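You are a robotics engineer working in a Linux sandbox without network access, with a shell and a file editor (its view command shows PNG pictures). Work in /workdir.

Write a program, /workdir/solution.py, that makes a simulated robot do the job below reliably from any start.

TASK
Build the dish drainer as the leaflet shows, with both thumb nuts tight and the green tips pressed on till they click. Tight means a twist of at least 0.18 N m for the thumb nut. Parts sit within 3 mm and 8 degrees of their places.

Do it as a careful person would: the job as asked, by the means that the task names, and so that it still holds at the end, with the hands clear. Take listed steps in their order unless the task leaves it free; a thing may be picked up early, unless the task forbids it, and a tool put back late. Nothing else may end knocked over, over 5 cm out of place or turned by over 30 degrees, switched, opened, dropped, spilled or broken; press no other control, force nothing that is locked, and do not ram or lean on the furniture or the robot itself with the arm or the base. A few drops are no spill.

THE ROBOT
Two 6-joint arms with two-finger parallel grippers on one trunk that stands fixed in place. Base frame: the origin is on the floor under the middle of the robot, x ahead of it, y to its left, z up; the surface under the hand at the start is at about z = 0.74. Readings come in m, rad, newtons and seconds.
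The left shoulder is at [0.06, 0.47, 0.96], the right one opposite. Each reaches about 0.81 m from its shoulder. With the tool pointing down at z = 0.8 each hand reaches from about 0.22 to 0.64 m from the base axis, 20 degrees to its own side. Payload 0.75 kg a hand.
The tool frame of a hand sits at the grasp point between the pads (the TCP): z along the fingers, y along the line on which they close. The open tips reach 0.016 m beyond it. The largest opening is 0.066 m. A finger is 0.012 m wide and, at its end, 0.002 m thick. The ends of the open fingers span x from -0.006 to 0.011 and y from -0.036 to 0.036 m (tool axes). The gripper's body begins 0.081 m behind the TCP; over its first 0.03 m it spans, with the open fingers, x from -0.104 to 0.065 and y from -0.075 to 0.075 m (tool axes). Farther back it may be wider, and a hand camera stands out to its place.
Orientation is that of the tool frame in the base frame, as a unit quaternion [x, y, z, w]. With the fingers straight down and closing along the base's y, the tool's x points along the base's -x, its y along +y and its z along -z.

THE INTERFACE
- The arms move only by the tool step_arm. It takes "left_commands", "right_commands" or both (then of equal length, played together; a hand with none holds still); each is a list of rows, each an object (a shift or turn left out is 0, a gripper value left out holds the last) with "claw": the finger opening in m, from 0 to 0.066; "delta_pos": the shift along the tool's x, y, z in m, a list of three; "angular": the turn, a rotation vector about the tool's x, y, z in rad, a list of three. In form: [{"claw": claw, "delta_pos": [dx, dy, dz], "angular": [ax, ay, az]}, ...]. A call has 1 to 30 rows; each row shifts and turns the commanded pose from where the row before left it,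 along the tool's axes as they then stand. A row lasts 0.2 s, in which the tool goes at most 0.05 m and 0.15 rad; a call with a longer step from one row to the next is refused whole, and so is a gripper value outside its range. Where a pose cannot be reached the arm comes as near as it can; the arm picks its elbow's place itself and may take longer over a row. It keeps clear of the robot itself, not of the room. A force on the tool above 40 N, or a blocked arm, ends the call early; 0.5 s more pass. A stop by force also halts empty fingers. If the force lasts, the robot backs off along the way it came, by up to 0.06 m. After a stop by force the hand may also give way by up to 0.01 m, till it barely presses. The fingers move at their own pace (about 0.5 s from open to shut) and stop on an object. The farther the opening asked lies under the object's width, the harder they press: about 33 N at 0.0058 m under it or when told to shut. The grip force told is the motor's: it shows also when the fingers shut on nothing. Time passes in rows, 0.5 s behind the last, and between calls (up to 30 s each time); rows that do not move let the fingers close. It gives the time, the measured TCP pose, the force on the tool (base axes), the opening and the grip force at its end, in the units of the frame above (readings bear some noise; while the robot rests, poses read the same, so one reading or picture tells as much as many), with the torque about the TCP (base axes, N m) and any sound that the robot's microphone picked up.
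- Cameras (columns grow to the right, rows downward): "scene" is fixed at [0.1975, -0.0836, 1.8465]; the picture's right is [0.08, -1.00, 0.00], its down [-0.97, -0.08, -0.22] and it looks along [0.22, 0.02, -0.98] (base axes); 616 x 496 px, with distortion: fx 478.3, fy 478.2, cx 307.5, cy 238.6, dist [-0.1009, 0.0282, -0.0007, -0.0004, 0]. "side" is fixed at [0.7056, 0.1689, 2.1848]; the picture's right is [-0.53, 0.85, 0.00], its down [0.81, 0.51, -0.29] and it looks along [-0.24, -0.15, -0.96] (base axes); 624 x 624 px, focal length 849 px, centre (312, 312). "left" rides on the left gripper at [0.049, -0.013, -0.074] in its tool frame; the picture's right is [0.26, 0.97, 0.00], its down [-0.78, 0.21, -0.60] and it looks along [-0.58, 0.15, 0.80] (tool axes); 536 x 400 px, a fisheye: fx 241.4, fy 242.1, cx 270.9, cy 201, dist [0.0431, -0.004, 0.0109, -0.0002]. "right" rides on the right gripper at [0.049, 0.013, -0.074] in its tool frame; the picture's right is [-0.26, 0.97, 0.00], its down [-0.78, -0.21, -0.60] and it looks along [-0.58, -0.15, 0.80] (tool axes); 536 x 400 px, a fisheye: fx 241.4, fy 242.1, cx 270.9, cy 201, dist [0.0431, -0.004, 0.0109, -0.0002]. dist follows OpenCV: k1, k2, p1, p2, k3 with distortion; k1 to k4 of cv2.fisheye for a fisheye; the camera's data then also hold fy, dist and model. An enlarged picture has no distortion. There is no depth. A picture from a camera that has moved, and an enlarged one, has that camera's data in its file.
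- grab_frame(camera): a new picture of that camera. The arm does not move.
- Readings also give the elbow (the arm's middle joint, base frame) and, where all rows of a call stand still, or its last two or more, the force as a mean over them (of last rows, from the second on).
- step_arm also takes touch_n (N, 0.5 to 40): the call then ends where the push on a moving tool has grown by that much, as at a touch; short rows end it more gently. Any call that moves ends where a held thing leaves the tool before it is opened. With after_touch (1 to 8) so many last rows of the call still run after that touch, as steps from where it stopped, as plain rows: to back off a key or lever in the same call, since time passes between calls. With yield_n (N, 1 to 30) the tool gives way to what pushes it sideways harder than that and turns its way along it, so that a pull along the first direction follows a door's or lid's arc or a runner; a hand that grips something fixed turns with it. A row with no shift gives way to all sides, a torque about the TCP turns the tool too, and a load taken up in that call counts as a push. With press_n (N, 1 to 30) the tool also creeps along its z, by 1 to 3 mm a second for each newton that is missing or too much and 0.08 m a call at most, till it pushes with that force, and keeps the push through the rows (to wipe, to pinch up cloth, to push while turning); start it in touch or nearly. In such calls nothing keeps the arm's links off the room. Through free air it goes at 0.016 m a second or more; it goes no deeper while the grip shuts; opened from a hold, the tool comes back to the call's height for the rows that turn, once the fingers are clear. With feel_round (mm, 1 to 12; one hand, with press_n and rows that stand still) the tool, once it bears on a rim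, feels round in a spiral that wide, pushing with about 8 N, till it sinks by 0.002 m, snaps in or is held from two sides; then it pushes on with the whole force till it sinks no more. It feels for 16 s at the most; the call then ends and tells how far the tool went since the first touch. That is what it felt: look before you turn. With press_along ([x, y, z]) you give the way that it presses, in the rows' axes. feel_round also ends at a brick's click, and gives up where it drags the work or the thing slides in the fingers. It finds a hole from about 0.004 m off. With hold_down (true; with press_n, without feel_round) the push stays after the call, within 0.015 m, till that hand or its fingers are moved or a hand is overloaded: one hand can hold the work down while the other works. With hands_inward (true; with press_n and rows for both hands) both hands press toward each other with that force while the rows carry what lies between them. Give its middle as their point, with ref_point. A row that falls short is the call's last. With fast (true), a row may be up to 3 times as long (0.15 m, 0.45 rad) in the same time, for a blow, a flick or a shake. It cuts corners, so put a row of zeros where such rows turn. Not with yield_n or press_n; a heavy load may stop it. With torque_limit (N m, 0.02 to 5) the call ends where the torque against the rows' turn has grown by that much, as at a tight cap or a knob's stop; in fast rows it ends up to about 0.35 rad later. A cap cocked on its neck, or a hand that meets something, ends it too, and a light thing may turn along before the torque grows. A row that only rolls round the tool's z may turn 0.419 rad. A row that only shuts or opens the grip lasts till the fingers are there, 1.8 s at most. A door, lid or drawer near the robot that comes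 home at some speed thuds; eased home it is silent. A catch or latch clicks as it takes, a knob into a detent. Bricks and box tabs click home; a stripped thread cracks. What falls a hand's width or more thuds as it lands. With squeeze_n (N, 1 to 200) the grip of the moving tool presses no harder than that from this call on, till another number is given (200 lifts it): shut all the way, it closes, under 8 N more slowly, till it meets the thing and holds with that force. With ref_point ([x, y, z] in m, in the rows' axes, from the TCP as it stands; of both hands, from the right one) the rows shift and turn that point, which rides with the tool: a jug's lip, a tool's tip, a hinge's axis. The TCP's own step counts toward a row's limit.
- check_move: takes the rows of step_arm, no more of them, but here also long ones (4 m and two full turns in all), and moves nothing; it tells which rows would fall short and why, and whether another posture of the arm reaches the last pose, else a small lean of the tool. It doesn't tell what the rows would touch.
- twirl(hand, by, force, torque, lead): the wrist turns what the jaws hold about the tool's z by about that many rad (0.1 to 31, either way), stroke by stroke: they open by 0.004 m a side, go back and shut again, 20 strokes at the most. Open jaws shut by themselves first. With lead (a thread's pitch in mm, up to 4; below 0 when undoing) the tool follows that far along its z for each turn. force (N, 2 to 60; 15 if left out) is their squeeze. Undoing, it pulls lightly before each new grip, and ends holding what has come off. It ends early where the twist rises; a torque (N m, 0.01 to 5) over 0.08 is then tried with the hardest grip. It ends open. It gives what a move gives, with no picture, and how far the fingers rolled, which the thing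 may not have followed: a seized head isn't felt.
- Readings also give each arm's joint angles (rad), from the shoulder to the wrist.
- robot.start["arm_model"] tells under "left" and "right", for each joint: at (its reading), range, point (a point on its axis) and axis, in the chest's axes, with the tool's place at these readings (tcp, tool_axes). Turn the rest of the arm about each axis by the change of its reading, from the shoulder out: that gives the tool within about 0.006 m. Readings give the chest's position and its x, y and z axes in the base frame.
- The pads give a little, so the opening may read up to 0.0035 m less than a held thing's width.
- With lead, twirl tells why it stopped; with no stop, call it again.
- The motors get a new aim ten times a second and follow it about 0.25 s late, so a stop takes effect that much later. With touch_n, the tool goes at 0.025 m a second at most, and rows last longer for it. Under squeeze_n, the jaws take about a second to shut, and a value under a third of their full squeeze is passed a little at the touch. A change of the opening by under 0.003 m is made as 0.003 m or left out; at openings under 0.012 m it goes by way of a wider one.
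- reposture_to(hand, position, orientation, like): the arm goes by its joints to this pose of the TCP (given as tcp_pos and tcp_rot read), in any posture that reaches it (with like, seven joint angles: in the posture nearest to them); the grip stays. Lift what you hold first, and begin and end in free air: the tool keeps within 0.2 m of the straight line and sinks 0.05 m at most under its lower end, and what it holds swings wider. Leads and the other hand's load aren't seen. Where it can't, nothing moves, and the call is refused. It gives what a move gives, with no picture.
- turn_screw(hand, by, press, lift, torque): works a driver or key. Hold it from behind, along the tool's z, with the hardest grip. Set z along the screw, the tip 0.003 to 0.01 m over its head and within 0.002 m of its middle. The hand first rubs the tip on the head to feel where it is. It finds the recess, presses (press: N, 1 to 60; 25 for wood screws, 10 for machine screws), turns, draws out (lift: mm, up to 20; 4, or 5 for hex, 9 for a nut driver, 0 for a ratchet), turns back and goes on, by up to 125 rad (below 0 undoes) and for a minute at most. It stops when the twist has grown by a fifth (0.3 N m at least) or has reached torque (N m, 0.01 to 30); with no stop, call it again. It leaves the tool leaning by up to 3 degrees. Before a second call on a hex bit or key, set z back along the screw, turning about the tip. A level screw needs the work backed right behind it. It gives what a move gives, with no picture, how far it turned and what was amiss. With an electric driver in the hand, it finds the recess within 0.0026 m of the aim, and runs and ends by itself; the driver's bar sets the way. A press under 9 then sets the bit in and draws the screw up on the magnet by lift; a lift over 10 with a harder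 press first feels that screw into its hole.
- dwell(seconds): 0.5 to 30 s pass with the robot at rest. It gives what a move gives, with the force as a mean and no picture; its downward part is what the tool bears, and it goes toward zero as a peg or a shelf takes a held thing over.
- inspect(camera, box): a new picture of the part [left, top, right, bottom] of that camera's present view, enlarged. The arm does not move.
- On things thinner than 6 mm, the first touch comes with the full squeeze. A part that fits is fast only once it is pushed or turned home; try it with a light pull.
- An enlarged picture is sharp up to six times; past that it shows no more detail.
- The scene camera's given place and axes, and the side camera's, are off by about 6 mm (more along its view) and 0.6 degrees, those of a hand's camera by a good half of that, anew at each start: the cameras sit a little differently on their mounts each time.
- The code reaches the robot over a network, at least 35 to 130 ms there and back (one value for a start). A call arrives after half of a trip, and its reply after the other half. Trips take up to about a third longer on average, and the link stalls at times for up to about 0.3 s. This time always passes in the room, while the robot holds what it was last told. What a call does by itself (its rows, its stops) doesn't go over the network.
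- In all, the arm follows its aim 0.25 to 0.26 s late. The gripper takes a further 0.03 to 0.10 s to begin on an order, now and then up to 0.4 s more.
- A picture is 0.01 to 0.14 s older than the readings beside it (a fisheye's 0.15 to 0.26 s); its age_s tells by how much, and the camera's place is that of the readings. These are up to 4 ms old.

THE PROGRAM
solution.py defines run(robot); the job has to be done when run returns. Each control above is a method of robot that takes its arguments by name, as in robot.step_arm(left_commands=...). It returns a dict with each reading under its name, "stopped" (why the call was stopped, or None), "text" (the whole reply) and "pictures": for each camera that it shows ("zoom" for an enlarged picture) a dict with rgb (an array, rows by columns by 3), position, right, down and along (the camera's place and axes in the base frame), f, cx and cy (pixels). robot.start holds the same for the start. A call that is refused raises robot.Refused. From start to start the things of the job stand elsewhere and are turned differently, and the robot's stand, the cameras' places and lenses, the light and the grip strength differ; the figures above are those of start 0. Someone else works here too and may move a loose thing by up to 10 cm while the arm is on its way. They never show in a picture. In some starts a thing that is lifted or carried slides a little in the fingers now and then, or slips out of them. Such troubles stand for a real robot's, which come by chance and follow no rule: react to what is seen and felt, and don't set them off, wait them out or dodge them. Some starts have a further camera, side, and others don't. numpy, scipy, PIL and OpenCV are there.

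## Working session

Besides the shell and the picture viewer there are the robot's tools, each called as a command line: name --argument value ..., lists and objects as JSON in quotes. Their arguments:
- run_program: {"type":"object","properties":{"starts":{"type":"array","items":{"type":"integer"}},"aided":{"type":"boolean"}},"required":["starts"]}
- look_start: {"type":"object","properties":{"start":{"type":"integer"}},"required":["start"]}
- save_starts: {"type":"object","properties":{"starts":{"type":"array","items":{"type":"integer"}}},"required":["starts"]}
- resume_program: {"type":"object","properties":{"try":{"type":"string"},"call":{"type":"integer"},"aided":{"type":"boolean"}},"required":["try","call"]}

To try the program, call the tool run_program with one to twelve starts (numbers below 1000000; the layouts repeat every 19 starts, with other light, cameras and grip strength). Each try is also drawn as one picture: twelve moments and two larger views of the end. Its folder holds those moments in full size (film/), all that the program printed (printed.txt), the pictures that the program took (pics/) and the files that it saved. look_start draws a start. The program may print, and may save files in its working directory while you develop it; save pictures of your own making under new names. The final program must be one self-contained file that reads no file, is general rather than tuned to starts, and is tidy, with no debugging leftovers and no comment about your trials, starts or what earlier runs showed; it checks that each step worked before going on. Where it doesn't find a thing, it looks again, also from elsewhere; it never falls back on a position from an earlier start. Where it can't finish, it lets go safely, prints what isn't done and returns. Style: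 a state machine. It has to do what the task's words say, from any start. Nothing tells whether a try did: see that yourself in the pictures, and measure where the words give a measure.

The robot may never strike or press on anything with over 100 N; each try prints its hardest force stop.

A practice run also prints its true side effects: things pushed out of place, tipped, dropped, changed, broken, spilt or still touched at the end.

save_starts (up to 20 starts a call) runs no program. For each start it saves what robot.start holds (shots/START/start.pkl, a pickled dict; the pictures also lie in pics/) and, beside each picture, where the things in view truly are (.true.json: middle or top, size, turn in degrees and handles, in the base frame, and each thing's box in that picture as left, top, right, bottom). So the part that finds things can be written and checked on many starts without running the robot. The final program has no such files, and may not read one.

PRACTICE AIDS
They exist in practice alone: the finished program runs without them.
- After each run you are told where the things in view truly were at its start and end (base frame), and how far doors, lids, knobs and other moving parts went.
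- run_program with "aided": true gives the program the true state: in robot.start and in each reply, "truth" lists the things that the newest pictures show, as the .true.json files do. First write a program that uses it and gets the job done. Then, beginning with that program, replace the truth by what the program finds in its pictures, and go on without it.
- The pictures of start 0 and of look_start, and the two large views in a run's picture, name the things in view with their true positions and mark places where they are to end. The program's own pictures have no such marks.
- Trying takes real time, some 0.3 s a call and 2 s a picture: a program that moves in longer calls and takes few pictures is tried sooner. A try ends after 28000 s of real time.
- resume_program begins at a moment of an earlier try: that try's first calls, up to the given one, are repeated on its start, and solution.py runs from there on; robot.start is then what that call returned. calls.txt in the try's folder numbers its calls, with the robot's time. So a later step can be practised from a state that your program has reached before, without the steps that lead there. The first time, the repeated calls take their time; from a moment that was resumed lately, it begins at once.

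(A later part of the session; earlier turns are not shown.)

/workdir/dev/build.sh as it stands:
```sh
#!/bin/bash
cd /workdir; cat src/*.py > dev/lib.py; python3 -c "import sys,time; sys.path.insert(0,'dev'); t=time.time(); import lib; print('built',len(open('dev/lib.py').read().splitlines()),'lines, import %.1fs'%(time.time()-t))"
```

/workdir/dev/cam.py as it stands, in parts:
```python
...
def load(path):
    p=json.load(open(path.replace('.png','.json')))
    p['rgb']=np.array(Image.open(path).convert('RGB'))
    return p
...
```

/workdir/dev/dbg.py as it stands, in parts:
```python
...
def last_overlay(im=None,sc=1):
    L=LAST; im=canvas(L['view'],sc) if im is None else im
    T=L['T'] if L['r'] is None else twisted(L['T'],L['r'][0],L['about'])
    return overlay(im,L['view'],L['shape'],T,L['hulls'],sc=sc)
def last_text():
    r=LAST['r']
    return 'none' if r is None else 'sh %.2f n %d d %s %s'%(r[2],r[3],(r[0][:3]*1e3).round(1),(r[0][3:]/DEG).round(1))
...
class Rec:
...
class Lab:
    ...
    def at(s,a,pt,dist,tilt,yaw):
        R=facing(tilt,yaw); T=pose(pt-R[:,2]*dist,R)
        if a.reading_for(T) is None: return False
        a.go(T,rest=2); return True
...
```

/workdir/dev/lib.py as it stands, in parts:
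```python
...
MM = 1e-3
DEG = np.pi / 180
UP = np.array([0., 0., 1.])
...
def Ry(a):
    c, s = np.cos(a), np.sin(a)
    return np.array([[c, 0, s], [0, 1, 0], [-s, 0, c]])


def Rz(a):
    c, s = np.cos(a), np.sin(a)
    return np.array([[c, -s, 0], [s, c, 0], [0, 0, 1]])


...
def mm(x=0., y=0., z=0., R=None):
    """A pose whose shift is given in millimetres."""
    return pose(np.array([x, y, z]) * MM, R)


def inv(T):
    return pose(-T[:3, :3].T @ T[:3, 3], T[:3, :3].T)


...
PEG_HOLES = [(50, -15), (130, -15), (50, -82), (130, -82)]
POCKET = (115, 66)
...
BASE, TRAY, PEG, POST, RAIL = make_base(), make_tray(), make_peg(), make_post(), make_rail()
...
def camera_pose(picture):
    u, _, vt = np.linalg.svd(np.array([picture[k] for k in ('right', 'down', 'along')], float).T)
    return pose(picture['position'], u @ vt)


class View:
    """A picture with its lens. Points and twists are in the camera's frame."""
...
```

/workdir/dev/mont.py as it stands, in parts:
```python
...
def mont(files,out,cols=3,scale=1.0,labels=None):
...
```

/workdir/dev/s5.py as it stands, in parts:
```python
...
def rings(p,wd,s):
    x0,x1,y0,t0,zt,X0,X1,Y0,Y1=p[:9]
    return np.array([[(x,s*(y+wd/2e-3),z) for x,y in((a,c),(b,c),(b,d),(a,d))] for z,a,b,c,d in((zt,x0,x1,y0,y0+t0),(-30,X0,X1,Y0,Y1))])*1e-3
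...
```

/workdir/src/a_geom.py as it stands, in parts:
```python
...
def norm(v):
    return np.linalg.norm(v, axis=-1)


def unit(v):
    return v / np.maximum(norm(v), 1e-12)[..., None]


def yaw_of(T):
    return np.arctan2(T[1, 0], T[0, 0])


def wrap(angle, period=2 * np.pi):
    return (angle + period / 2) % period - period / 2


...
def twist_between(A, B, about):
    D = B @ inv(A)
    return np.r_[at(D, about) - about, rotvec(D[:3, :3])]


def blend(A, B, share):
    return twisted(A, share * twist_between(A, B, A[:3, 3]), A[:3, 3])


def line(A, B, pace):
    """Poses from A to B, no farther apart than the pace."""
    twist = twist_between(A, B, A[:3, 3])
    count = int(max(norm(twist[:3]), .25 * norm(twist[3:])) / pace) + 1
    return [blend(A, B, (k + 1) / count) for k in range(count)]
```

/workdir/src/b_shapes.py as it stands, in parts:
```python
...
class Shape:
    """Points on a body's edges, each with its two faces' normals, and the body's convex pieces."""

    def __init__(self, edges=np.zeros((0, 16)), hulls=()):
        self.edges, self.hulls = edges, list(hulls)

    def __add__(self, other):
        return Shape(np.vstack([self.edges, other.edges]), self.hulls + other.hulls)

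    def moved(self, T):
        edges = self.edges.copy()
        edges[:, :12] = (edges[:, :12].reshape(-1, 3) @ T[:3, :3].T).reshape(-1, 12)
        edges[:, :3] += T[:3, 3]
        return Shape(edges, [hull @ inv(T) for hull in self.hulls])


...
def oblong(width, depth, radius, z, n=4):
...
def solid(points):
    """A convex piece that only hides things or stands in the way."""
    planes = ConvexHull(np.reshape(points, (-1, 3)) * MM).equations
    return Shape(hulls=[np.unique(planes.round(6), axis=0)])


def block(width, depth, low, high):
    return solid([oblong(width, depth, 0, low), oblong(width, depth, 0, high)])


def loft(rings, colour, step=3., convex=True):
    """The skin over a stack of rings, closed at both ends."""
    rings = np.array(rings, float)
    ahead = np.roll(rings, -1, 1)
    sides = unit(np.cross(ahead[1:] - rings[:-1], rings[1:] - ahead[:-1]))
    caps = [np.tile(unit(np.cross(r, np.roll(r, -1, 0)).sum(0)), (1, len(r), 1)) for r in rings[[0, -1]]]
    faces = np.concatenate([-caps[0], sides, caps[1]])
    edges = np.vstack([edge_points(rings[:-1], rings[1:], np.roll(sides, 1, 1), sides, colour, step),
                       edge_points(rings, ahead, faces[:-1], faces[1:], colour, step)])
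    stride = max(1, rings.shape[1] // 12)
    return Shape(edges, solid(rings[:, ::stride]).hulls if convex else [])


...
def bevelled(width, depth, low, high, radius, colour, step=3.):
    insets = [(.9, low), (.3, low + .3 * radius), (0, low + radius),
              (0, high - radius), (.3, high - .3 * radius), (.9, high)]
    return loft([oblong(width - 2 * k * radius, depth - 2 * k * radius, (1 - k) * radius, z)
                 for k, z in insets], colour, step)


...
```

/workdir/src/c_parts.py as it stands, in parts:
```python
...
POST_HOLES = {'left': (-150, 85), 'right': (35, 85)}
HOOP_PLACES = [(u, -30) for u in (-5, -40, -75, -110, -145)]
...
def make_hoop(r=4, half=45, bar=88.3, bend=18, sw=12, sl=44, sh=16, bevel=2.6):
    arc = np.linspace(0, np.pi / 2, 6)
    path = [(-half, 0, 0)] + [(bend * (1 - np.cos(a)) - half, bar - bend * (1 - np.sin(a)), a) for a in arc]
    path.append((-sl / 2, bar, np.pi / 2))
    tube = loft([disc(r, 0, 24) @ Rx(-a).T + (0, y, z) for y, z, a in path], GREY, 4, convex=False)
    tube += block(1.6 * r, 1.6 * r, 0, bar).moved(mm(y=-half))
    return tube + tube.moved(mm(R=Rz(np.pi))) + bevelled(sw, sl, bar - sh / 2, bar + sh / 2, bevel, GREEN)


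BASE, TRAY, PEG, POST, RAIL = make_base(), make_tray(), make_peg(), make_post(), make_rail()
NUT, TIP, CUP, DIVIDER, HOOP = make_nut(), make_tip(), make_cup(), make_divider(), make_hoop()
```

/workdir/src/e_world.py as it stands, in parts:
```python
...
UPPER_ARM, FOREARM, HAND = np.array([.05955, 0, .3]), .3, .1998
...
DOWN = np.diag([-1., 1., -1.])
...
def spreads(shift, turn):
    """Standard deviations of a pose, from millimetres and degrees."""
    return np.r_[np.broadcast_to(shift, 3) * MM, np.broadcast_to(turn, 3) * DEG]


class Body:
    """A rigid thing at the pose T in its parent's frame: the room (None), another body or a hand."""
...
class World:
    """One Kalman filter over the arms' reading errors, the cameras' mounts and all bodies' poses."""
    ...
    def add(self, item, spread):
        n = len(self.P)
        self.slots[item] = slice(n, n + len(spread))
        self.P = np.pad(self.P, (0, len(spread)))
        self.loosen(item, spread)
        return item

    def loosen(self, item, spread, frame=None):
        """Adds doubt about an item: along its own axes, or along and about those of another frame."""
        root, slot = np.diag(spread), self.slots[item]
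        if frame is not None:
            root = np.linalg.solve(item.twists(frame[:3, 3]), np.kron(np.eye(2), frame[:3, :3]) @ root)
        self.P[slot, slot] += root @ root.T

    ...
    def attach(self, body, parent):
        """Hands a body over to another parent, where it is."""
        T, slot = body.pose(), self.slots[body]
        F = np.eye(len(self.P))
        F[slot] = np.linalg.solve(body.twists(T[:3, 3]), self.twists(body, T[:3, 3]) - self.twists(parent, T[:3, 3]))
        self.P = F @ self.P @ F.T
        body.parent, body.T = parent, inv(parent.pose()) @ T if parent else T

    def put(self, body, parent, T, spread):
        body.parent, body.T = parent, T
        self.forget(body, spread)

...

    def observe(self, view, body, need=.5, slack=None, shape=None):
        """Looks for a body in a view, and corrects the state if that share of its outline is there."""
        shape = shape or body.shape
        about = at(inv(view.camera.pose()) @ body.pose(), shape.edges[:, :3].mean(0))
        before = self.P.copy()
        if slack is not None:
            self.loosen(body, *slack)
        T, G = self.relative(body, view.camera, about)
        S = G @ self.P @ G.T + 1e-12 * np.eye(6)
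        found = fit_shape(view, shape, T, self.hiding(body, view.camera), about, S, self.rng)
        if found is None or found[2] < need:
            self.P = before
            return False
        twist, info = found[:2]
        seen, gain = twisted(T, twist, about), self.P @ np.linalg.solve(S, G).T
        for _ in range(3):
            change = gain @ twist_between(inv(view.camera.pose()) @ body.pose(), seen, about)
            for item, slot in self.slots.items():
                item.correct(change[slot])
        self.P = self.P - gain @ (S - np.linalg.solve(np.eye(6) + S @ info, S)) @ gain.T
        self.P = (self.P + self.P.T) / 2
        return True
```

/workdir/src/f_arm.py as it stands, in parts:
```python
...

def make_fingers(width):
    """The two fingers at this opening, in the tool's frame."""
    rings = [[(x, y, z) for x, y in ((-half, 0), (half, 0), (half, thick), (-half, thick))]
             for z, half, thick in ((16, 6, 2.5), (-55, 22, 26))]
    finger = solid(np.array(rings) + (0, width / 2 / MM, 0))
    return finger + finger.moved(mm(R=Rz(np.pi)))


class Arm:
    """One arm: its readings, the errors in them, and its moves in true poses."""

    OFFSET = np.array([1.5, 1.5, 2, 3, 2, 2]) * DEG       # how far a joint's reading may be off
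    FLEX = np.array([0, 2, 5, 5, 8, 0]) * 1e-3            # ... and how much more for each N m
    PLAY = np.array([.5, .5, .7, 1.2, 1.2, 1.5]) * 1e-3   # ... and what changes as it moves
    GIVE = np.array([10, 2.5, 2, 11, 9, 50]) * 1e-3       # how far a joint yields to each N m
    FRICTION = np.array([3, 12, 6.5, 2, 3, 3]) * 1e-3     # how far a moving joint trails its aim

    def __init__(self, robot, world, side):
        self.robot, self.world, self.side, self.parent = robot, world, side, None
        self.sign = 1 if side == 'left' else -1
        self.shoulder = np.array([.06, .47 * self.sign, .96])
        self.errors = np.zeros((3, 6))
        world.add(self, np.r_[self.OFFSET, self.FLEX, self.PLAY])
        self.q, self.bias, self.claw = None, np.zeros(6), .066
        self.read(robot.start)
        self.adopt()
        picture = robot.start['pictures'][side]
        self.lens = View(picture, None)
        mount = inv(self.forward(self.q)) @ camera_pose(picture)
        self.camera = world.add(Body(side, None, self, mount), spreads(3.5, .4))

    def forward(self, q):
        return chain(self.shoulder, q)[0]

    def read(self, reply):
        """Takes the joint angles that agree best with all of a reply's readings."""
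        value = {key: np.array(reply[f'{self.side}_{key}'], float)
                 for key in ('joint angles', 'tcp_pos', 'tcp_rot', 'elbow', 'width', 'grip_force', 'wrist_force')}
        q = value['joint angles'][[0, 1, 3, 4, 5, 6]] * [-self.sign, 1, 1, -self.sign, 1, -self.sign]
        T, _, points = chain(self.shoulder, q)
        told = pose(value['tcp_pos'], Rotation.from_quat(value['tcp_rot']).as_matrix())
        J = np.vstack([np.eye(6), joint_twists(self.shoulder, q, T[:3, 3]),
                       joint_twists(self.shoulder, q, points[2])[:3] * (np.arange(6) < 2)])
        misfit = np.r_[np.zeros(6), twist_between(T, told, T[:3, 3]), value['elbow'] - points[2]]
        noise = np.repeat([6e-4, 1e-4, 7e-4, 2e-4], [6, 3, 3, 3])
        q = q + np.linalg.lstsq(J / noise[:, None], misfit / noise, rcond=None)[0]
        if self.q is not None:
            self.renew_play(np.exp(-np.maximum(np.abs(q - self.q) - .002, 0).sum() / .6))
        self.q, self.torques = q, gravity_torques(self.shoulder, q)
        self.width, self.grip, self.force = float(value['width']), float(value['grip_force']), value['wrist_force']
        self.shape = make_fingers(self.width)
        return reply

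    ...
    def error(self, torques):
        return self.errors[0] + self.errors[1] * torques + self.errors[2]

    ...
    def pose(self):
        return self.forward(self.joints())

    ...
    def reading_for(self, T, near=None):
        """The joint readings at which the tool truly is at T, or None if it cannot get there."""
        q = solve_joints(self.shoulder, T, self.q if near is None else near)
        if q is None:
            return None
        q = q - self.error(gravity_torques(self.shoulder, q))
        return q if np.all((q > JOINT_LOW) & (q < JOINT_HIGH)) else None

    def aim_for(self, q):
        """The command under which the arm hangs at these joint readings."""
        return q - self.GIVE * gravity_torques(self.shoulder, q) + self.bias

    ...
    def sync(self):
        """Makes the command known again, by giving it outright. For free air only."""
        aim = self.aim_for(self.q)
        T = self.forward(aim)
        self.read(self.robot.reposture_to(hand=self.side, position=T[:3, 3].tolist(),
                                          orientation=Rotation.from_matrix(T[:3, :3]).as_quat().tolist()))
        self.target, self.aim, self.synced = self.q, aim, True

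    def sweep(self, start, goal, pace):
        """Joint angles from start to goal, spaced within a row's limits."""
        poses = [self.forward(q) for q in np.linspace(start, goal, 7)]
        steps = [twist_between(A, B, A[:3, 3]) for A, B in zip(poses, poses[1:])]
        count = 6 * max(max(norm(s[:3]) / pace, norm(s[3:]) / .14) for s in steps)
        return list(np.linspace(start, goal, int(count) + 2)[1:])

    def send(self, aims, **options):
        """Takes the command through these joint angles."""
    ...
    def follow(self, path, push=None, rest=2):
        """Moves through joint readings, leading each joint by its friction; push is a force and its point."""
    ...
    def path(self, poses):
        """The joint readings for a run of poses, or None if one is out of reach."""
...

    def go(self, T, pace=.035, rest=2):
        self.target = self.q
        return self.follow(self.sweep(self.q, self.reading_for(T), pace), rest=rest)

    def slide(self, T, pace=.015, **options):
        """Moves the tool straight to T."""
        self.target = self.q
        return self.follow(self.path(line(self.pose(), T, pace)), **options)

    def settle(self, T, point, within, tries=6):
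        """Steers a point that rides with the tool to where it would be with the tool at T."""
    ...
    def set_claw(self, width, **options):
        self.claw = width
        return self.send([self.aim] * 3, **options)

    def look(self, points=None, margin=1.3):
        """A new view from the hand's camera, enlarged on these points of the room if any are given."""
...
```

View /workdir/pics/m.png

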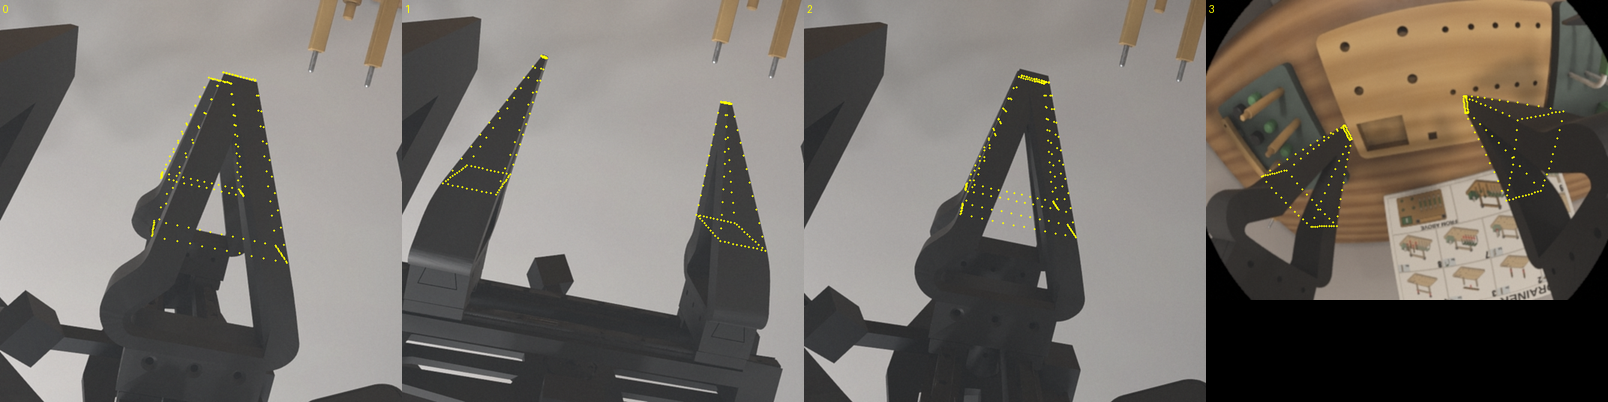

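```bash
cd /workdir; python3 - <<'EOF'
import re
p='src/b_shapes.py'; s=open(p).read()
s=s.replace('''    """Points on a body's edges, each with its two faces' normals, and the body's convex pieces."""

    def __init__(self, edges=np.zeros((0, 16)), hulls=()):
        self.edges, self.hulls = edges, list(hulls)

    def __add__(self, other):
        return Shape(np.vstack([self.edges, other.edges]), self.hulls + other.hulls)
''','''    """A body's visible edges (points with their faces' normals), its convex pieces and points on those."""

    def __init__(self, edges=np.zeros((0, 16)), hulls=(), skin=np.zeros((0, 3))):
        self.edges, self.hulls, self.skin = edges, list(hulls), skin

    def __add__(self, other):
        return Shape(np.vstack([self.edges, other.edges]), self.hulls + other.hulls,
                     np.vstack([self.skin, other.skin]))
''')
s=s.replace("return Shape(edges, [hull @ inv(T) for hull in self.hulls])","return Shape(edges, [hull @ inv(T) for hull in self.hulls], at(T, self.skin))")
s=s.replace('''    planes = ConvexHull(np.reshape(points, (-1, 3)) * MM).equations
    return Shape(hulls=[np.unique(planes.round(6), axis=0)])
''','''    hull = ConvexHull(np.reshape(points, (-1, 3)) * MM)
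    corners = hull.points[hull.simplices]
    shares = np.linspace(0, 1, int(np.ptp(hull.points, axis=0).max() / (8 * MM)) + 2)[:, None, None, None]
    skin = (shares * corners + (1 - shares) * np.roll(corners, 1, 1)).reshape(-1, 3)
    skin = skin[np.unique(np.floor(skin / (7 * MM)), axis=0, return_index=True)[1]]
    return Shape(hulls=[np.unique(hull.equations.round(6), axis=0)], skin=np.vstack([hull.points, skin]))
''')
s=s.replace("return Shape(edges, solid(rings[:, ::stride]).hulls if convex else [])","return Shape(edges) + (solid(rings[:, ::stride]) if convex else Shape())")
s+='''def gap(a, b, T):
    """No more than the distance between two shapes, with b at the pose T in a's frame."""
    least = 1.
    for hulls, points in ((a.hulls, at(T, b.skin)), (b.hulls, at(inv(T), a.skin))):
        for planes in hulls:
            least = min(least, (planes[:, :3] @ points.T + planes[:, 3:]).max(0).min())
    return least


'''
open(p,'w').write(s)
p='src/c_parts.py'; s=open(p).read()
s=s.replace("    tube += block(1.6 * r, 1.6 * r, 0, bar).moved(mm(y=-half))\n","    tube += block(1.6 * r, 1.6 * r, 0, bar - bend).moved(mm(y=-half))\n    tube += solid([(x, y, z) for x in (-r, r) for y, z, _ in path[1:]])\n")
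open(p,'w').write(s)
p='src/f_arm.py'; s=open(p).read()
i=s.index('def make_fingers'); j=s.index('class Arm')
s=s[:i]+'''def box(x, y, z):
    return solid(list(itertools.product(x, y, z)))


# The hand in the tool's frame. PAD is where the toed-in fingers touch what they hold.
PAD = np.array([2.5, 0, 11]) * MM
FINGER = solid([(x, y, z) for z, xs, ys in ((16.3, (-2, 7.5), (0, 1.8)), (-30, (-19, 18), (5, 22)),
                                            (-55, (-25, 30), (7, 29)), (-81, (-20, 20), (7, 29)))
                for x in xs for y in ys])
PALM = (box((-35, 35), (-75, 75), (-115, -81)) + box((-35, 35), (-45, 45), (-230, -115))
        + box((-104, -35), (-25, 25), (-140, -81)) + Shape(skin=box((38, 66), (-24, 24), (-95, -66)).skin))


def make_hand(width):
    finger = FINGER.moved(pose((0, width / 2, 0)))
    return PALM + finger + finger.moved(np.diag([1., -1., 1., 1.]))


'''+s[j:]
s=s.replace('make_fingers(self.width)','make_hand(self.width)')
open(p,'w').write(s)
EOF
dev/build.sh; cat > dev/s6.py <<'EOF'
from dbg import *
import time
for n in 'BASE TRAY PEG POST RAIL NUT TIP CUP DIVIDER HOOP PALM FINGER'.split(): s=getattr(lib,n); print(n,len(s.skin),[len(h) for h in s.hulls],end='; ')
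print()
LY=pickle.load(open('dev/layouts.pkl','rb'))
SH={'left':np.array([.06,.47]),'right':np.array([.06,-.47])}
ring=oblong(340,220,12,0)*MM; ring=np.vstack([np.linspace(a,b,int(norm(b-a)/.02)+1,endpoint=False) for a,b in zip(ring,np.roll(ring,-1,0))])
def room(T,trays):
    return min((np.abs(at(inv(t)@T,ring)[:,:2])-[.115,.135]).max(1).min() for t in trays)
def far(T,side,uv): return norm(at(T,[uv[0]*MM,uv[1]*MM,0])[:2]-SH[side])
for k,(B,L,R) in enumerate(LY):
    best=None; r0=room(B,(L,R)); t=time.time()
    for x in np.arange(.35,.46,.01):
      for dy in np.arange(-.05,.051,.005):
        for yaw in np.arange(-14,8,2):
            T=pose((x,B[1,3]+dy,B[2,3]),Rz((yaw-90)*DEG))
            d=[far(T,'right',POST_HOLES['right']),far(T,'left',POST_HOLES['left']),far(T,'left',HOOP_PLACES[0])]
            c=10*max(d[0]-.565,0)+10*max(d[1]-.565,0)+2*max(d[2]-.56,0)+(B[0,3]-x)+.3*abs(dy)+.05*abs(wrap(yaw_of(T)-yaw_of(B)))
            if best and c>=best[0]: continue
            r=min(room(blend(B,T,s),(L,R))-min(r0-.002+.01*s,.015) for s in(1,.75,.5,.25))
            if r>0: best=(c,x,B[1,3]+dy,yaw,d,room(T,(L,R)))
    print(k,'from %.0f %.0f %.0f room %.0f'%(*B[:2,3]*1e3,yaw_of(B)/DEG+90,r0*1e3),'to %.0f %.0f %d'%(best[1]*1e3,best[2]*1e3,best[3]),(np.array(best[4])*1e3).round(),'room %.0f'%(best[5]*1e3))
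EOF
python3 dev/s6.py
```

```text
built 793 lines, import 0.6s
BASE 504 [6]; TRAY 396 [6]; PEG 154 [14, 14]; POST 288 [82, 14]; RAIL 228 [18]; NUT 86 [26]; TIP 72 [26]; CUP 196 [18]; DIVIDER 232 [6, 82]; HOOP 298 [6, 9, 6, 9, 82]; PALM 694 [6, 6, 6]; FINGER 177 [15]; 
0 from 459 10 2 room 28 to 370 -5 -14 [562. 553. 542.] room 15
1 from 405 24 -3 room 20 to 370 -6 -12 [565. 548. 543.] room 16
2 from 405 14 7 room 24 to 350 4 -8 [565. 514. 526.] room 16
3 from 461 3 -0 room 36 to 370 -12 -10 [563. 546. 550.] room 17
4 from 441 10 -3 room 21 to 370 -10 -10 [565. 545. 548.] room 17
5 from 447 -2 -5 room 33 to 380 -17 -12 [564. 563. 558.] room 16
6 from 446 -112 1 room 25 to 360 -77 0 [526. 553. 605.] room 15
7 from 448 -101 -4 room 9 to 360 -76 -4 [520. 564. 603.] room 17
8 from 458 -45 7 room 23 to 360 -25 0 [563. 517. 559.] room 17
9 from 407 5 -2 room 34 to 380 -15 -12 [565. 561. 556.] room 15
10 from 446 -47 -3 room 26 to 370 -37 -2 [558. 539. 574.] room 15
11 from 459 -50 -5 room 46 to 380 -20 -10 [564. 559. 562.] room 16
12 from 426 -0 -6 room 32 to 380 -10 -14 [565. 565. 552.] room 15
13 from 429 16 -3 room 27 to 370 -19 -6 [565. 538. 556.] room 15
14 from 486 3 -7 room 27 to 370 -7 -12 [563. 549. 545.] room 15
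15 from 509 -49 2 room 24 to 380 -39 -2 [563. 547. 581.] room 17
16 from 413 6 -7 room 26 to 360 -9 -6 [565. 524. 543.] room 18
17 from 412 -61 1 room 31 to 350 -36 -2 [544. 523. 564.] room 15
18 from 509 -37 -8 room 24 to 370 -22 -8 [559. 547. 559.] room 19
```

```bash
cd /workdir; python3 - <<'EOF'
p='src/b_shapes.py'; s=open(p).read()
s=s.replace('''    return loft([oblong(width - 2 * k * radius, depth - 2 * k * radius, (1 - k) * radius, z)
                 for k, z in insets], colour, step)''','''    rings = [oblong(width - 2 * k * radius, depth - 2 * k * radius, (1 - k) * radius, z) for k, z in insets]
    return loft(rings, colour, step, convex=False) + block(width - radius / 2, depth - radius / 2, low, high)''')
open(p,'w').write(s)
p='src/e_world.py'; s=open(p).read()
s=s.replace('''    def observe(self''','''    def clearance(self, movers, skip):
        """The least gap between these shapes, each at a pose, and the things in the room."""
        least = .05
        for other in self.slots:
            if other.shape and other not in skip:
                frame = inv(other.pose())
                low, high = other.shape.skin.min(0) - least, other.shape.skin.max(0) + least
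                for shape, T in movers:
                    skin = at(frame @ T, shape.skin)
                    if np.all(skin.max(0) > low) and np.all(skin.min(0) < high):
                        least = min(least, gap(other.shape, shape, frame @ T))
        return least

    def observe(self''')
open(p,'w').write(s)
p='src/f_arm.py'; s=open(p).read()
i=s.index('    def go(self'); j=s.index('    def slide(self')
s=s[:i]+'''    def held(self):
        return [body for body in self.world.slots if body.parent is self and body.shape]

    def raised(self, T, height):
        """T lifted to at least this height, and drawn in as far as it then has to be."""
        inward = unit((self.shoulder - T[:3, 3]) * [1, 1, 0])
        poses = (pose(UP * max(height - T[2, 3], 0) + inward * k * 5 * MM) @ T for k in range(40))
        return next((P for P in poses if self.reading_for(P) is not None), T)

    def travel(self, T, margin=12 * MM, pace=.035):
        """Goes to T: up, across and down, no higher than it takes to stay clear of everything."""
        if not self.synced:
            self.slide(self.raised(self.pose(), self.pose()[2, 3] + .03))
            self.sync()
        start, held = self.pose(), self.held()
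        movers = [(make_hand(max(self.width, self.claw)), np.eye(4))] + [(body.shape, body.T) for body in held]
        for height in np.arange(min(start[2, 3], T[2, 3]), 1.15, .02):
            A, B = self.raised(start, height), self.raised(T, height)
            up, down = self.path(line(start, A, .02)), self.path([B] + line(B, T, .02))
            if up is None or down is None:
                continue
            across = self.sweep(up[-1], down[0], pace)
            tools = (self.forward(q + self.error(self.torques)) for q in across[::-1] + up[-1:])
            if all(self.world.clearance([(shape, tool @ P) for shape, P in movers], [self, *held]) > margin
                   for tool in tools):
                self.target = self.q
                return self.follow(up + across + down[1:])
        raise Setback(f'the {self.side} hand found no free way')

'''+s[j:]
s=s.replace('''        self.target = self.q
        return self.follow(self.path(line(self.pose(), T, pace)), **options)''','''        path, self.target = self.path(line(self.pose(), T, pace)), self.q
        if path is None:
            raise Setback(f'a pose lies beyond the {self.side} hand')
        return self.follow(path, **options)''')
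s=s.replace('''def box(x, y, z):''','''class Setback(Exception):
    """A step did not work out."""


def box(x, y, z):''')
open(p,'w').write(s)
EOF
cat > src/g_kinds.py <<'EOF'
# ---------------------------------------------------------------- how each kind of part is handled

def facing(tilt, yaw):
    """The tool pointing down, leant forward by the tilt and then turned by the yaw (degrees)."""
    return Rz(yaw * DEG) @ Ry(-tilt * DEG) @ DOWN


ROUND, SQUARE, ALONG, ACROSS = range(0, 360, 15), (0, 90, 180, 270), (0, 180), (90, 270)


class Kind:
    """A kind of part: its shape, where the fingers take it, and the turns that leave it the same."""

    def __init__(self, name, shape, width, grips, yaws, depth, tilts=range(0, 41, 5)):
        self.name, self.shape, self.width, self.depth = name, shape, width * MM, depth * MM
        self.turns = [pose(R=Rz((yaw - yaws[0]) * DEG)) for yaw in yaws]
        self.grasps = [(tilt / 20 + k / 4, mm(*grip, facing(tilt, yaw)) @ pose(-PAD))
                       for k, grip in enumerate(grips) for yaw in yaws for tilt in tilts]


POSTS = Kind('post', POST, 14, [(0, 0, 85), (0, 0, 100), (0, 0, 115)], SQUARE, 15)
RAILS = Kind('rail', RAIL, 24, [(x * side, 0, 6) for x in (30, 45, 60) for side in (1, -1)], ALONG, 20)
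NUTS = Kind('thumb nut', NUT, 28, [(0, 0, 9)], ROUND, 8, tilts=[0])
CUPS = Kind('cup', CUP, 55.8, [(0, 0, 68)], ALONG, 15)
DIVIDERS = Kind('divider', DIVIDER, 12, [(0, 0, 93)], ACROSS, 78)
HOOPS = Kind('hoop', HOOP, 12, [(0, 0, 88)], ACROSS, 15)
PEGS = Kind('peg', PEG, 14, [(0, 0, 65), (0, 0, 80), (0, 0, 92)], ROUND, 15)
TIPS = Kind('tip', TIP, 19.2, [(0, 0, 11)], ROUND, 12)


class Part(Body):
    """A part with its seat in the base's frame and the hand that puts it there."""

    def __init__(self, kind, parent, T, seat, side):
        super().__init__(kind.name, kind.shape, parent, T)
        self.kind, self.seat, self.side, self.fitted = kind, seat, side, False


def make_parts(left, right):
    """All parts in the leaflet's order, each at its usual place on its tray."""
    turned, posts = Rz(np.pi / 2), POST_HOLES.items()
    middle = np.mean(list(POST_HOLES.values()), 0)
    return ([Part(POSTS, right, mm(29.6, y, -15), mm(*hole, -15), side) for y, (side, hole) in zip((40, 100), posts)]
            + [Part(RAILS, right, mm(89.5, 0, 8, turned), mm(*middle, 110.5), 'right')]
            + [Part(NUTS, right, mm(31, y), mm(*hole, 122.5), side) for y, (side, hole) in zip((-100, -35), posts)]
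            + [Part(CUPS, left, mm(-55, 80), mm(*POCKET, -15), 'right')]
            + [Part(DIVIDERS, left, mm(59.5, 79.5, -15, turned), mm(*POCKET, -12), 'right')]
            + [Part(HOOPS, left, mm(86 - 44 * k, -60, -15), mm(*place, -15), 'left')
               for k, place in enumerate(HOOP_PLACES)]
            + [Part(PEGS, right, mm(-85.4, 91 - 62 * k, -15), mm(*hole, -15), 'right') for k, hole in enumerate(PEG_HOLES)]
            + [Part(TIPS, right, mm(-28.5, 69 - 58 * k), mm(*hole, 85), 'right') for k, hole in enumerate(PEG_HOLES)])


def strain(arm, T):
    """How awkward a tool pose is for an arm: infinite where it cannot work."""
    q = arm.reading_for(T, np.array([0, 0, 1.5, 0, 1.2, 0]))
    stretch = norm(T[:3, 3] + .015 * UP - T[:3, 2] * HAND - arm.shoulder)
    if q is None or stretch > .596:
        return np.inf
    return max(stretch - .565, 0) / .025 + .25 * q[5] ** 2 + .1 * q[3] ** 2 + 3 * max(.5 - q[4], 0)


def plan_grasp(arm, part, goal):
    """The best way to hold a part from where it is to a goal: the tool in its frame, and its pose there."""
    kind, start, options = part.kind, part.pose(), []
    hand = make_hand(min(kind.width + 10 * MM, .066))
    for cost, grasp in kind.grasps:
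        cost += strain(arm, start @ grasp)
        if cost < np.inf:
            options += [(cost + strain(arm, goal @ turn @ grasp), grasp, goal @ turn) for turn in kind.turns]
    best = np.inf, None
    for cost, grasp, end in sorted(options, key=lambda option: option[0])[:150]:
        if cost >= best[0]:
            break
        room = min(arm.world.clearance([(hand, T @ grasp)], [*arm.world.arms, part, part.parent]) for T in (start, end))
        cost += max(8 - room / MM, 0) / 2
        if room > 0 and cost < best[0]:
            best = cost, (grasp, end)
    if best[1] is None:
        raise Setback(f'the {arm.side} hand has no way to hold the {part.name}')
    return best[1]


EOF
cat > src/h_job.py <<'EOF'
# ---------------------------------------------------------------- the job

def planar(shift, turn):
    return spreads((shift, shift, 0), (0, 0, turn))


def above(T, height):
    return pose(UP * height) @ T


class Job:
    """The state machine. Each state is a method that returns the next one."""

    def __init__(self, robot):
        self.robot, self.world = robot, World()
        self.arms = {side: Arm(robot, self.world, side) for side in ('left', 'right')}
        self.world.arms = list(self.arms.values())
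        self.scene = self.world.add(Body('scene', None, None, camera_pose(robot.start['pictures']['scene'])),
                                    spreads((6, 6, 9), .6))
        self.world.add(Body('table', box((150, 900), (-800, 800), (700, 740)), None, np.eye(4)), np.zeros(6))
        self.base, self.trays, self.parts, self.part = None, {}, [], None

    # ---- seeing

    def see(self, arm, body, slacks=(None,), zoom=False, need=.6, view=None):
        """Looks for a body with a hand's camera, allowing for ever more change."""
        view = view or arm.look(at(body.pose(), body.shape.edges[:, :3]) if zoom else None)
        return any(self.world.observe(view, body, need, slack) for slack in slacks)

    def see_board(self, arm, board, view=None):
        slacks = [None] + [(planar(*s), None) for s in ((3, 1), (12, 4), (50, 12))]
        return self.see(arm, board, slacks, need=.7, view=view)

    def see_held(self, arm, part):
        """Finds how a part lies between the fingers, where it may have slid or swung."""
        grip = arm.pose() @ pose(PAD)
        slacks = [(spreads((s, .2, s), (.4, s, .4)), grip) for s in (2, 7)]
        return self.see(arm, part, slacks, zoom=True, need=.5)

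    # ---- moving

    def park(self, arm):
        arm.travel(pose((.31, .45 * arm.sign, 1.03), DOWN))

    def hand(self, side):
        """This arm, with the other one out of its way."""
        for arm in self.arms.values():
            if arm.side != side and arm.pose()[1, 3] * arm.sign < .3:
                self.park(arm)
        return self.arms[side]

    # ---- states

    def survey(self):
        """Finds the base and the trays from above, then lets each hand's camera learn its arm's errors."""
        view = View(self.robot.start['pictures']['scene'], self.scene)

        def find(name, shape, y, z):
            board = Body(name, shape, None, mm(450, y, z, Rz(-np.pi / 2)))
            self.world.add(board, spreads((60, 60, .3), (.02, .02, 7)))
            self.world.observe(view, board, need=.3)
            self.world.loosen(board, planar(4, .5))
            return board

        self.base = find('base', BASE, 0, 765)
        self.trays = {side: find('tray', TRAY, self.base.T[1, 3] / MM + 320 * arm.sign, 760)
                      for side, arm in self.arms.items()}
        self.parts = [self.world.add(part, spreads((2, 2, .2), (1, 1, 2))) for part in make_parts(*self.trays.values())]
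        for arm in self.arms.values():
            arm.sync()
        for side, tray in self.trays.items():
            arm = self.hand(side)
            for board, x, y, distance, tilt, yaw in (
                    (self.base, 20, 60, 200, 25, -30), (self.base, 0, 100, 170, 0, 50), (self.base, 0, 80, 170, 15, -80),
                    (self.base, 0, 30, 150, 35, -45), (tray, 20, 0, 220, 30, 0), (tray, 20, 0, 220, 0, 0)):
                R = facing(tilt, yaw * arm.sign)
                T = pose(board.T[:3, 3] + np.array([x, y * arm.sign, 0]) * MM - R[:, 2] * distance * MM, R)
                arm.travel(arm.raised(T, 0))
                self.see_board(arm, board)
        self.home = self.base.pose()
        return self.draw_base

    def work_pose(self):
        """The pose of the base, clear of the trays, at which both nuts lie within an upright hand's reach."""
        start = self.base.pose()
        border = BASE.edges[norm(BASE.edges[:, :2] / [.17, .11]) > .99, :3]
        border = border[np.abs(border[:, :2] / [.17, .11]).max(1) > .95]

        def room(T):
            return min((np.abs(at(inv(tray.pose()) @ T, border)[:, :2]) - [.115, .135]).max(1).min()
                       for tray in self.trays.values())

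        def beyond(T, side, place, reach):
            return max(norm((at(T, np.r_[place, 0] * MM) - self.arms[side].shoulder)[:2]) - reach, 0)

        def cost(T):
            shift = twist_between(start, T, start[:3, 3])
            return (10 * sum(beyond(T, side, hole, .558) for side, hole in POST_HOLES.items())
                    + 2 * beyond(T, 'left', HOOP_PLACES[0], .56) + np.abs(shift) @ [1, .3, 0, 0, 0, .05])

        poses = [pose((x, start[1, 3] + y, start[2, 3]), Rz(yaw * DEG)) for x in np.arange(.35, .46, .01)
                 for y in np.arange(-.05, .051, .005) for yaw in range(-104, -80, 2)]
        now = room(start) - 2 * MM
        return next((T for T in sorted(poses, key=cost)
                     if all(room(blend(start, T, s)) > min(now + .01 * s, .015) for s in (1, .75, .5, .25))), start)

    def shift_base(self, goal):
        """Takes the base by two of its peg holes and slides it over the table."""
        arm = self.hand('right')
        grasp = mm(*np.mean(PEG_HOLES[::2], 0), -5, facing(0, 180)) @ mm(-2.5, 0, -16.3)
        arm.claw = .0635
        arm.travel(above(self.base.pose() @ grasp, .04))
        for attempt in range(5):
            if not self.see_board(arm, self.base):
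                raise Setback('the base is not to be seen')
            T = self.base.pose() @ grasp
            arm.slide(above(T, .009), .008)
            arm.settle(above(T, .009), at(T, PAD), 1.2 * MM, 3)
            arm.slide(above(T, -.002), .003)
            note('pins', twist_between(T, arm.pose(), T[:3, 3])[:3] / MM, arm.force)
            if arm.pose()[2, 3] < T[2, 3] + 2 * MM:
                break
            arm.slide(above(T, .03))
        else:
            raise Setback('the fingers did not get into the holes of the base')
        arm.set_claw(0, squeeze_n=20)
        note('width', arm.width, arm.grip)
        self.world.attach(self.base, arm)
        start, end = arm.pose(), goal @ inv(self.base.T)
        end[2, 3] = start[2, 3]
        way = twist_between(start, end, start[:3, 3]) * [1, 1, 0, 0, 0, .15]
        for _ in range(40):
            left = twist_between(arm.pose(), end, start[:3, 3]) * [1, 1, 0, 0, 0, .15]
            note('left', left / MM, arm.force, arm.width, (arm.aim - arm.q) * 1e3)
            if norm(left) < 4 * MM:
                break
            share = np.clip(1 - left @ way / (way @ way) + .015 / norm(way), 0, 1)
            aim = arm.aim + .8 * (arm.path([blend(start, end, share)])[0] - arm.q)
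            arm.send([(arm.aim + aim) / 2, aim])
        arm.send([arm.aim_for(arm.q)] * 3)
        self.world.attach(self.base, None)
        T = self.base.pose()
        self.world.put(self.base, None, pose((*T[:2, 3], goal[2, 3]), Rz(yaw_of(T))), spreads((4, 4, .3), (.02, .02, 2)))
        arm.set_claw(.0635, squeeze_n=200)
        arm.slide(above(arm.pose(), .04), .006)
        if not self.see_board(arm, self.base):
            raise Setback('the base is not to be seen')
        note('base', twist_between(goal, self.base.pose(), goal[:3, 3]) * [1e3, 1e3, 1e3, 57, 57, 57])

    def draw_base(self):
        self.shift_base(self.work_pose())
        return None


def note(*words):
    pass
EOF
cat >> dev/dbg.py <<'EOF'

import os,glob,traceback,time
class Dev:
    """Runs the job's states with logging, overlays and resumable snapshots."""
    def __init__(s,robot,resume=None):
        s.robot=Rec(robot); s.f=open('out.txt','w'); s.ims=[]; s.n0=0; lib.note=s.P; s.keep=True
        os.makedirs('snap',exist_ok=True); os.makedirs('ov',exist_ok=True); s.nim=0
        if resume:
            run,n=resume; s.job,s.state=pickle.load(open('/workdir/runs/%s/snap/%04d.pkl'%(run,n),'rb')); s.n0=n; s.bind(s.robot)
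            for b in s.job.world.slots:
                if isinstance(b,Part): b.kind=next(k for k in vars(lib).values() if isinstance(k,Kind) and k.name==b.name); b.shape=b.kind.shape
                elif isinstance(b,Body) and b.name in('base','tray'): b.shape=BASE if b.name=='base' else TRAY
        else: s.job=Job(s.robot); s.state='survey'
        obs=World.observe
        def spy(w,view,body,need=.5,slack=None,**k):
            ok=obs(w,view,body,need,slack,**k); name='%03d'%s.nim; s.nim+=1
            s.P('  see',name,view.camera.name[0],body.name,'OK' if ok else 'NO',last_text())
            cv2.imwrite('ov/%s.jpg'%name,last_overlay()[...,::-1],[1,88]); return ok
        World.observe=spy
    def bind(s,r):
        s.job.robot=r
        for a in s.job.arms.values(): a.robot=r
    def P(s,*a): print('%.0f'%s.robot.last['clock'],*[('%.4g'%x if isinstance(x,float) else x) for x in a],file=s.f,flush=True)
    def snap(s,name):
        n=s.n0+s.robot.n; s.bind(None); pickle.dump((s.job,name),open('snap/%04d.pkl'%n,'wb')); s.bind(s.robot)
        s.P('== call',n,name,getattr(s.job.part,'name',''))
    def go(s,until=lambda job,name:False):
        state=getattr(s.job,s.state) if s.state else None
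        while state:
            s.state=state.__name__; s.snap(s.state)
            if until(s.job,s.state): return
            state=s.job.step(state) if hasattr(s.job,'step') else state()
        s.state=None; s.snap(None)
    def guard(s,f):
        try: f()
        except Exception: s.P(traceback.format_exc()[-900:])
EOF
cat > dev/ov.py <<'EOF'
import sys,cv2; sys.path.insert(0,'/workdir/dev'); from mont import mont
run=sys.argv[1]; ims=[cv2.imread('/workdir/runs/%s/ov/%03d.jpg'%(run,int(k)))[...,::-1].copy() for k in sys.argv[2:]]
mont(ims,'/workdir/pics/m.png',min(4,len(ims)),.7 if len(ims)>3 else .9)
EOF
dev/build.sh; cat > solution.py <<'EOF'
import sys; sys.path.insert(0,'/workdir/dev')
from dbg import *
def run(robot):
    d=Dev(robot); d.guard(d.go)
EOF
```

```text
built 1076 lines, import 0.5s
```

run_program --starts '[0]'

```text
start 0: the program ran to its end; ended at 80 s after 49 calls; force stops 0; side effects: none; picture: runs/016_start0/film.png
truly, at the start (base frame, m): dish drainer base middle [0.457, 0.007, 0.752], turned -87.0 degrees; plate hoop middle [0.418, 0.415, 0.793], turned -90.0 degrees; plate hoop middle [0.418, 0.371, 0.793], turned -90.0 degrees; plate hoop middle [0.418, 0.327, 0.793], turned -90.0 degrees; plate hoop middle [0.418, 0.283, 0.793], turned -90.0 degrees; plate hoop middle [0.418, 0.239, 0.793], turned -90.0 degrees; bottle peg middle [0.354, -0.245, 0.801], turned -88.0 degrees; bottle peg middle [0.416, -0.243, 0.801], turned -88.0 degrees; bottle peg middle [0.478, -0.24, 0.801], turned -88.0 degrees; bottle peg middle [0.54, -0.238, 0.801], turned -88.0 degrees; rail post middle [0.553, -0.352, 0.818], turned -88.0 degrees; rail post middle [0.493, -0.355, 0.818], turned -88.0 degrees; cloth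 rail middle [0.456, -0.416, 0.774], turned 2.0 degrees; cutlery cup middle [0.558, 0.38, 0.8], turned -90.0 degrees; cup divider middle [0.555, 0.265, 0.795], turned 0.0 degrees; peg tip middle [0.346, -0.303, 0.771], turned -88.0 degrees
truly, at the end (base frame, m): dish drainer base middle [0.368, -0.008, 0.752], turned -103.0 degrees; plate hoop middle [0.418, 0.415, 0.793], turned -90.0 degrees; plate hoop middle [0.418, 0.371, 0.793], turned -90.0 degrees; plate hoop middle [0.418, 0.327, 0.793], turned -90.0 degrees; plate hoop middle [0.418, 0.283, 0.793], turned -90.0 degrees; plate hoop middle [0.418, 0.239, 0.793], turned -90.0 degrees; bottle peg middle [0.354, -0.245, 0.801], turned -88.0 degrees; bottle peg middle [0.416, -0.243, 0.801], turned -88.0 degrees; bottle peg middle [0.478, -0.24, 0.801], turned -88.0 degrees; bottle peg middle [0.54, -0.238, 0.801], turned -88.0 degrees; rail post middle [0.553, -0.352, 0.818], turned -88.0 degrees; rail post middle [0.493, -0.355, 0.818], turned -88.0 degrees; cloth rail middle [0.456, -0.416, 0.774], turned 2.0 degrees; cutlery cup middle [0.558, 0.38, 0.8], turned -90.0 degrees; cup divider middle [0.555, 0.265, 0.795], turned 0.0 degrees; peg tip middle [0.346, -0.303, 0.771], turned -88.0 degrees
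```

```bash
cd /workdir; cut -c1-170 runs/016_start0/out.txt
```

```text
0 == call 0 survey 
0   see 000 s base OK sh 0.94 n 247 d [ -8.4 -10.3   0.5] [ 0.  -0.5 -2.4]
0   see 001 s tray OK sh 0.74 n 143 d [  5.7 -30.9   3.9] [-0.1 -0.3 -0. ]
0   see 002 s tray OK sh 0.91 n 126 d [13.6 -5.9 -2.4] [-0.  -0.1 -2. ]
5   see 003 l base OK sh 0.97 n 298 d [ 4.  -5.4 -5.3] [ 2.1  1.6 -2.5]
9   see 004 l base OK sh 0.99 n 201 d [ 2.2 -2.4 -1.7] [ 0.1 -0.1 -0.3]
15   see 005 l base OK sh 0.99 n 324 d [-0.7 -0.4 -0.1] [ 0.1 -0.1 -0.1]
18   see 006 l base OK sh 0.98 n 322 d [ 0.7  0.3 -0.1] [-0.1  0.1  0.1]
21   see 007 l tray OK sh 0.98 n 44 d [ 2.1 -0.8 -1.1] [ 0.1 -0.3  0.2]
24   see 008 l tray OK sh 0.98 n 44 d [-1.2  0.6  1. ] [-0.1 -0.  -0.3]
28   see 009 r base OK sh 1.00 n 294 d [  2.   -1.9 -12.6] [ 1.  -0.4  3.2]
32   see 010 r base OK sh 0.98 n 202 d [ 0.8 -0.9  1.4] [-0.2 -0.2 -0.1]
38   see 011 r base OK sh 0.98 n 313 d [-1.3 -2.5 -2.2] [ 0.1  0.1 -0. ]
41   see 012 r base OK sh 0.98 n 315 d [ 0.9 -1.4 -1. ] [ 0.2  0.1 -0. ]
45   see 013 r tray NO sh 0.60 n 62 d [-3.4 -1.3 -0.3] [ 0.2  0.5 -0.3]
45   see 014 r tray NO sh 0.60 n 62 d [-3.4 -1.3 -0.3] [ 0.2  0.6 -0.3]
45   see 015 r tray NO sh 0.52 n 44 d [ 25.7  -6.9 -12. ] [ 0.   0.8 -0.4]
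45   see 016 r tray NO sh 0.51 n 43 d [ 26.6  -7.4 -10.5] [ 0.1  0.7 -0.3]
48   see 017 r tray OK sh 0.99 n 66 d [-4.3 -0.5  0.4] [-0.   0.2 -0.3]
48 == call 26 draw_base 
52   see 018 r base OK sh 0.97 n 288 d [-0.1  1.5  0.1] [-0.3  0.1  0. ]
62 pins [0.46 1.09 1.54] [-4.3 -4.8  0.8]
63 width 0.058 19.8
63 left [-99.38  -0.03   0.    -0.    -0.   -43.08] [-0.5 -0.1  2. ] 0.058 [ -1.6  -15.48  -6.85   0.27  -3.02   3.69]
64 left [-98.86   0.09  -0.    -0.     0.   -42.95] [10.9 10.4  0.6] 0.058 [ 12.74 -26.19  14.42   3.25   4.16  47.72]
65 left [-91.66   0.65   0.    -0.     0.   -39.13] [12.3  8.2  1.8] 0.058 [ 20.13 -23.71   8.96   8.4   13.65  59.7 ]
66 left [-84.61   0.6   -0.     0.     0.   -35.4 ] [12.7  8.7  3.4] 0.058 [ 28.69 -25.2   12.42  15.22   9.41  69.49]
67 left [-76.84  -0.32   0.     0.    -0.   -30.29] [13.6  6.9  1.8] 0.058 [ 37.69 -27.4   16.71  17.5    2.35  69.45]
68 left [-67.58  -0.94  -0.     0.     0.   -24.7 ] [12.7  5.1  3.5] 0.058 [ 45.19 -22.43   6.78  19.92   8.9   56.79]
69 left [-58.46  -1.93  -0.     0.     0.   -19.76] [12.2  6.6  0. ] 0.058 [ 52.07 -20.84   3.64  23.48  11.6   40.2 ]
70 left [-48.79  -2.54   0.     0.    -0.   -15.32] [13.1  2.9  4.9] 0.058 [ 59.56 -23.46   9.    21.74   4.92  25.69]
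71 left [-38.29  -3.12   0.     0.    -0.   -11.79] [11.7  2.4  5.9] 0.058 [ 64.47 -27.78  16.87  21.5   -4.1   12.81]
72 left [-25.57  -2.75   0.    -0.     0.    -8.45] [12.5  4.7  1. ] 0.058 [ 64.98 -21.37   2.85  22.1    9.35   0.98]
74 left [-14.74  -2.53   0.    -0.     0.    -5.62] [12.6  2.9  2.2] 0.058 [ 66.77 -20.8    0.63  22.81  13.51   3.49]
75 left [-1.09 -1.87  0.    0.   -0.   -2.13] [12.8  3.3  2.9] 0.058 [ 63.57 -21.44   1.55  18.18   8.55   7.97]
80   see 019 r base OK sh 0.99 n 282 d [-0.4  1.  -0.8] [-0.1  0.  -0. ]
80 base [-1.67  0.79  0.26  0.    0.    0.59]
80 == call 49 None 
```

```bash
cd /workdir; python3 dev/ov.py 016_start0 7 13 17 19
```

```text
(no output)
```

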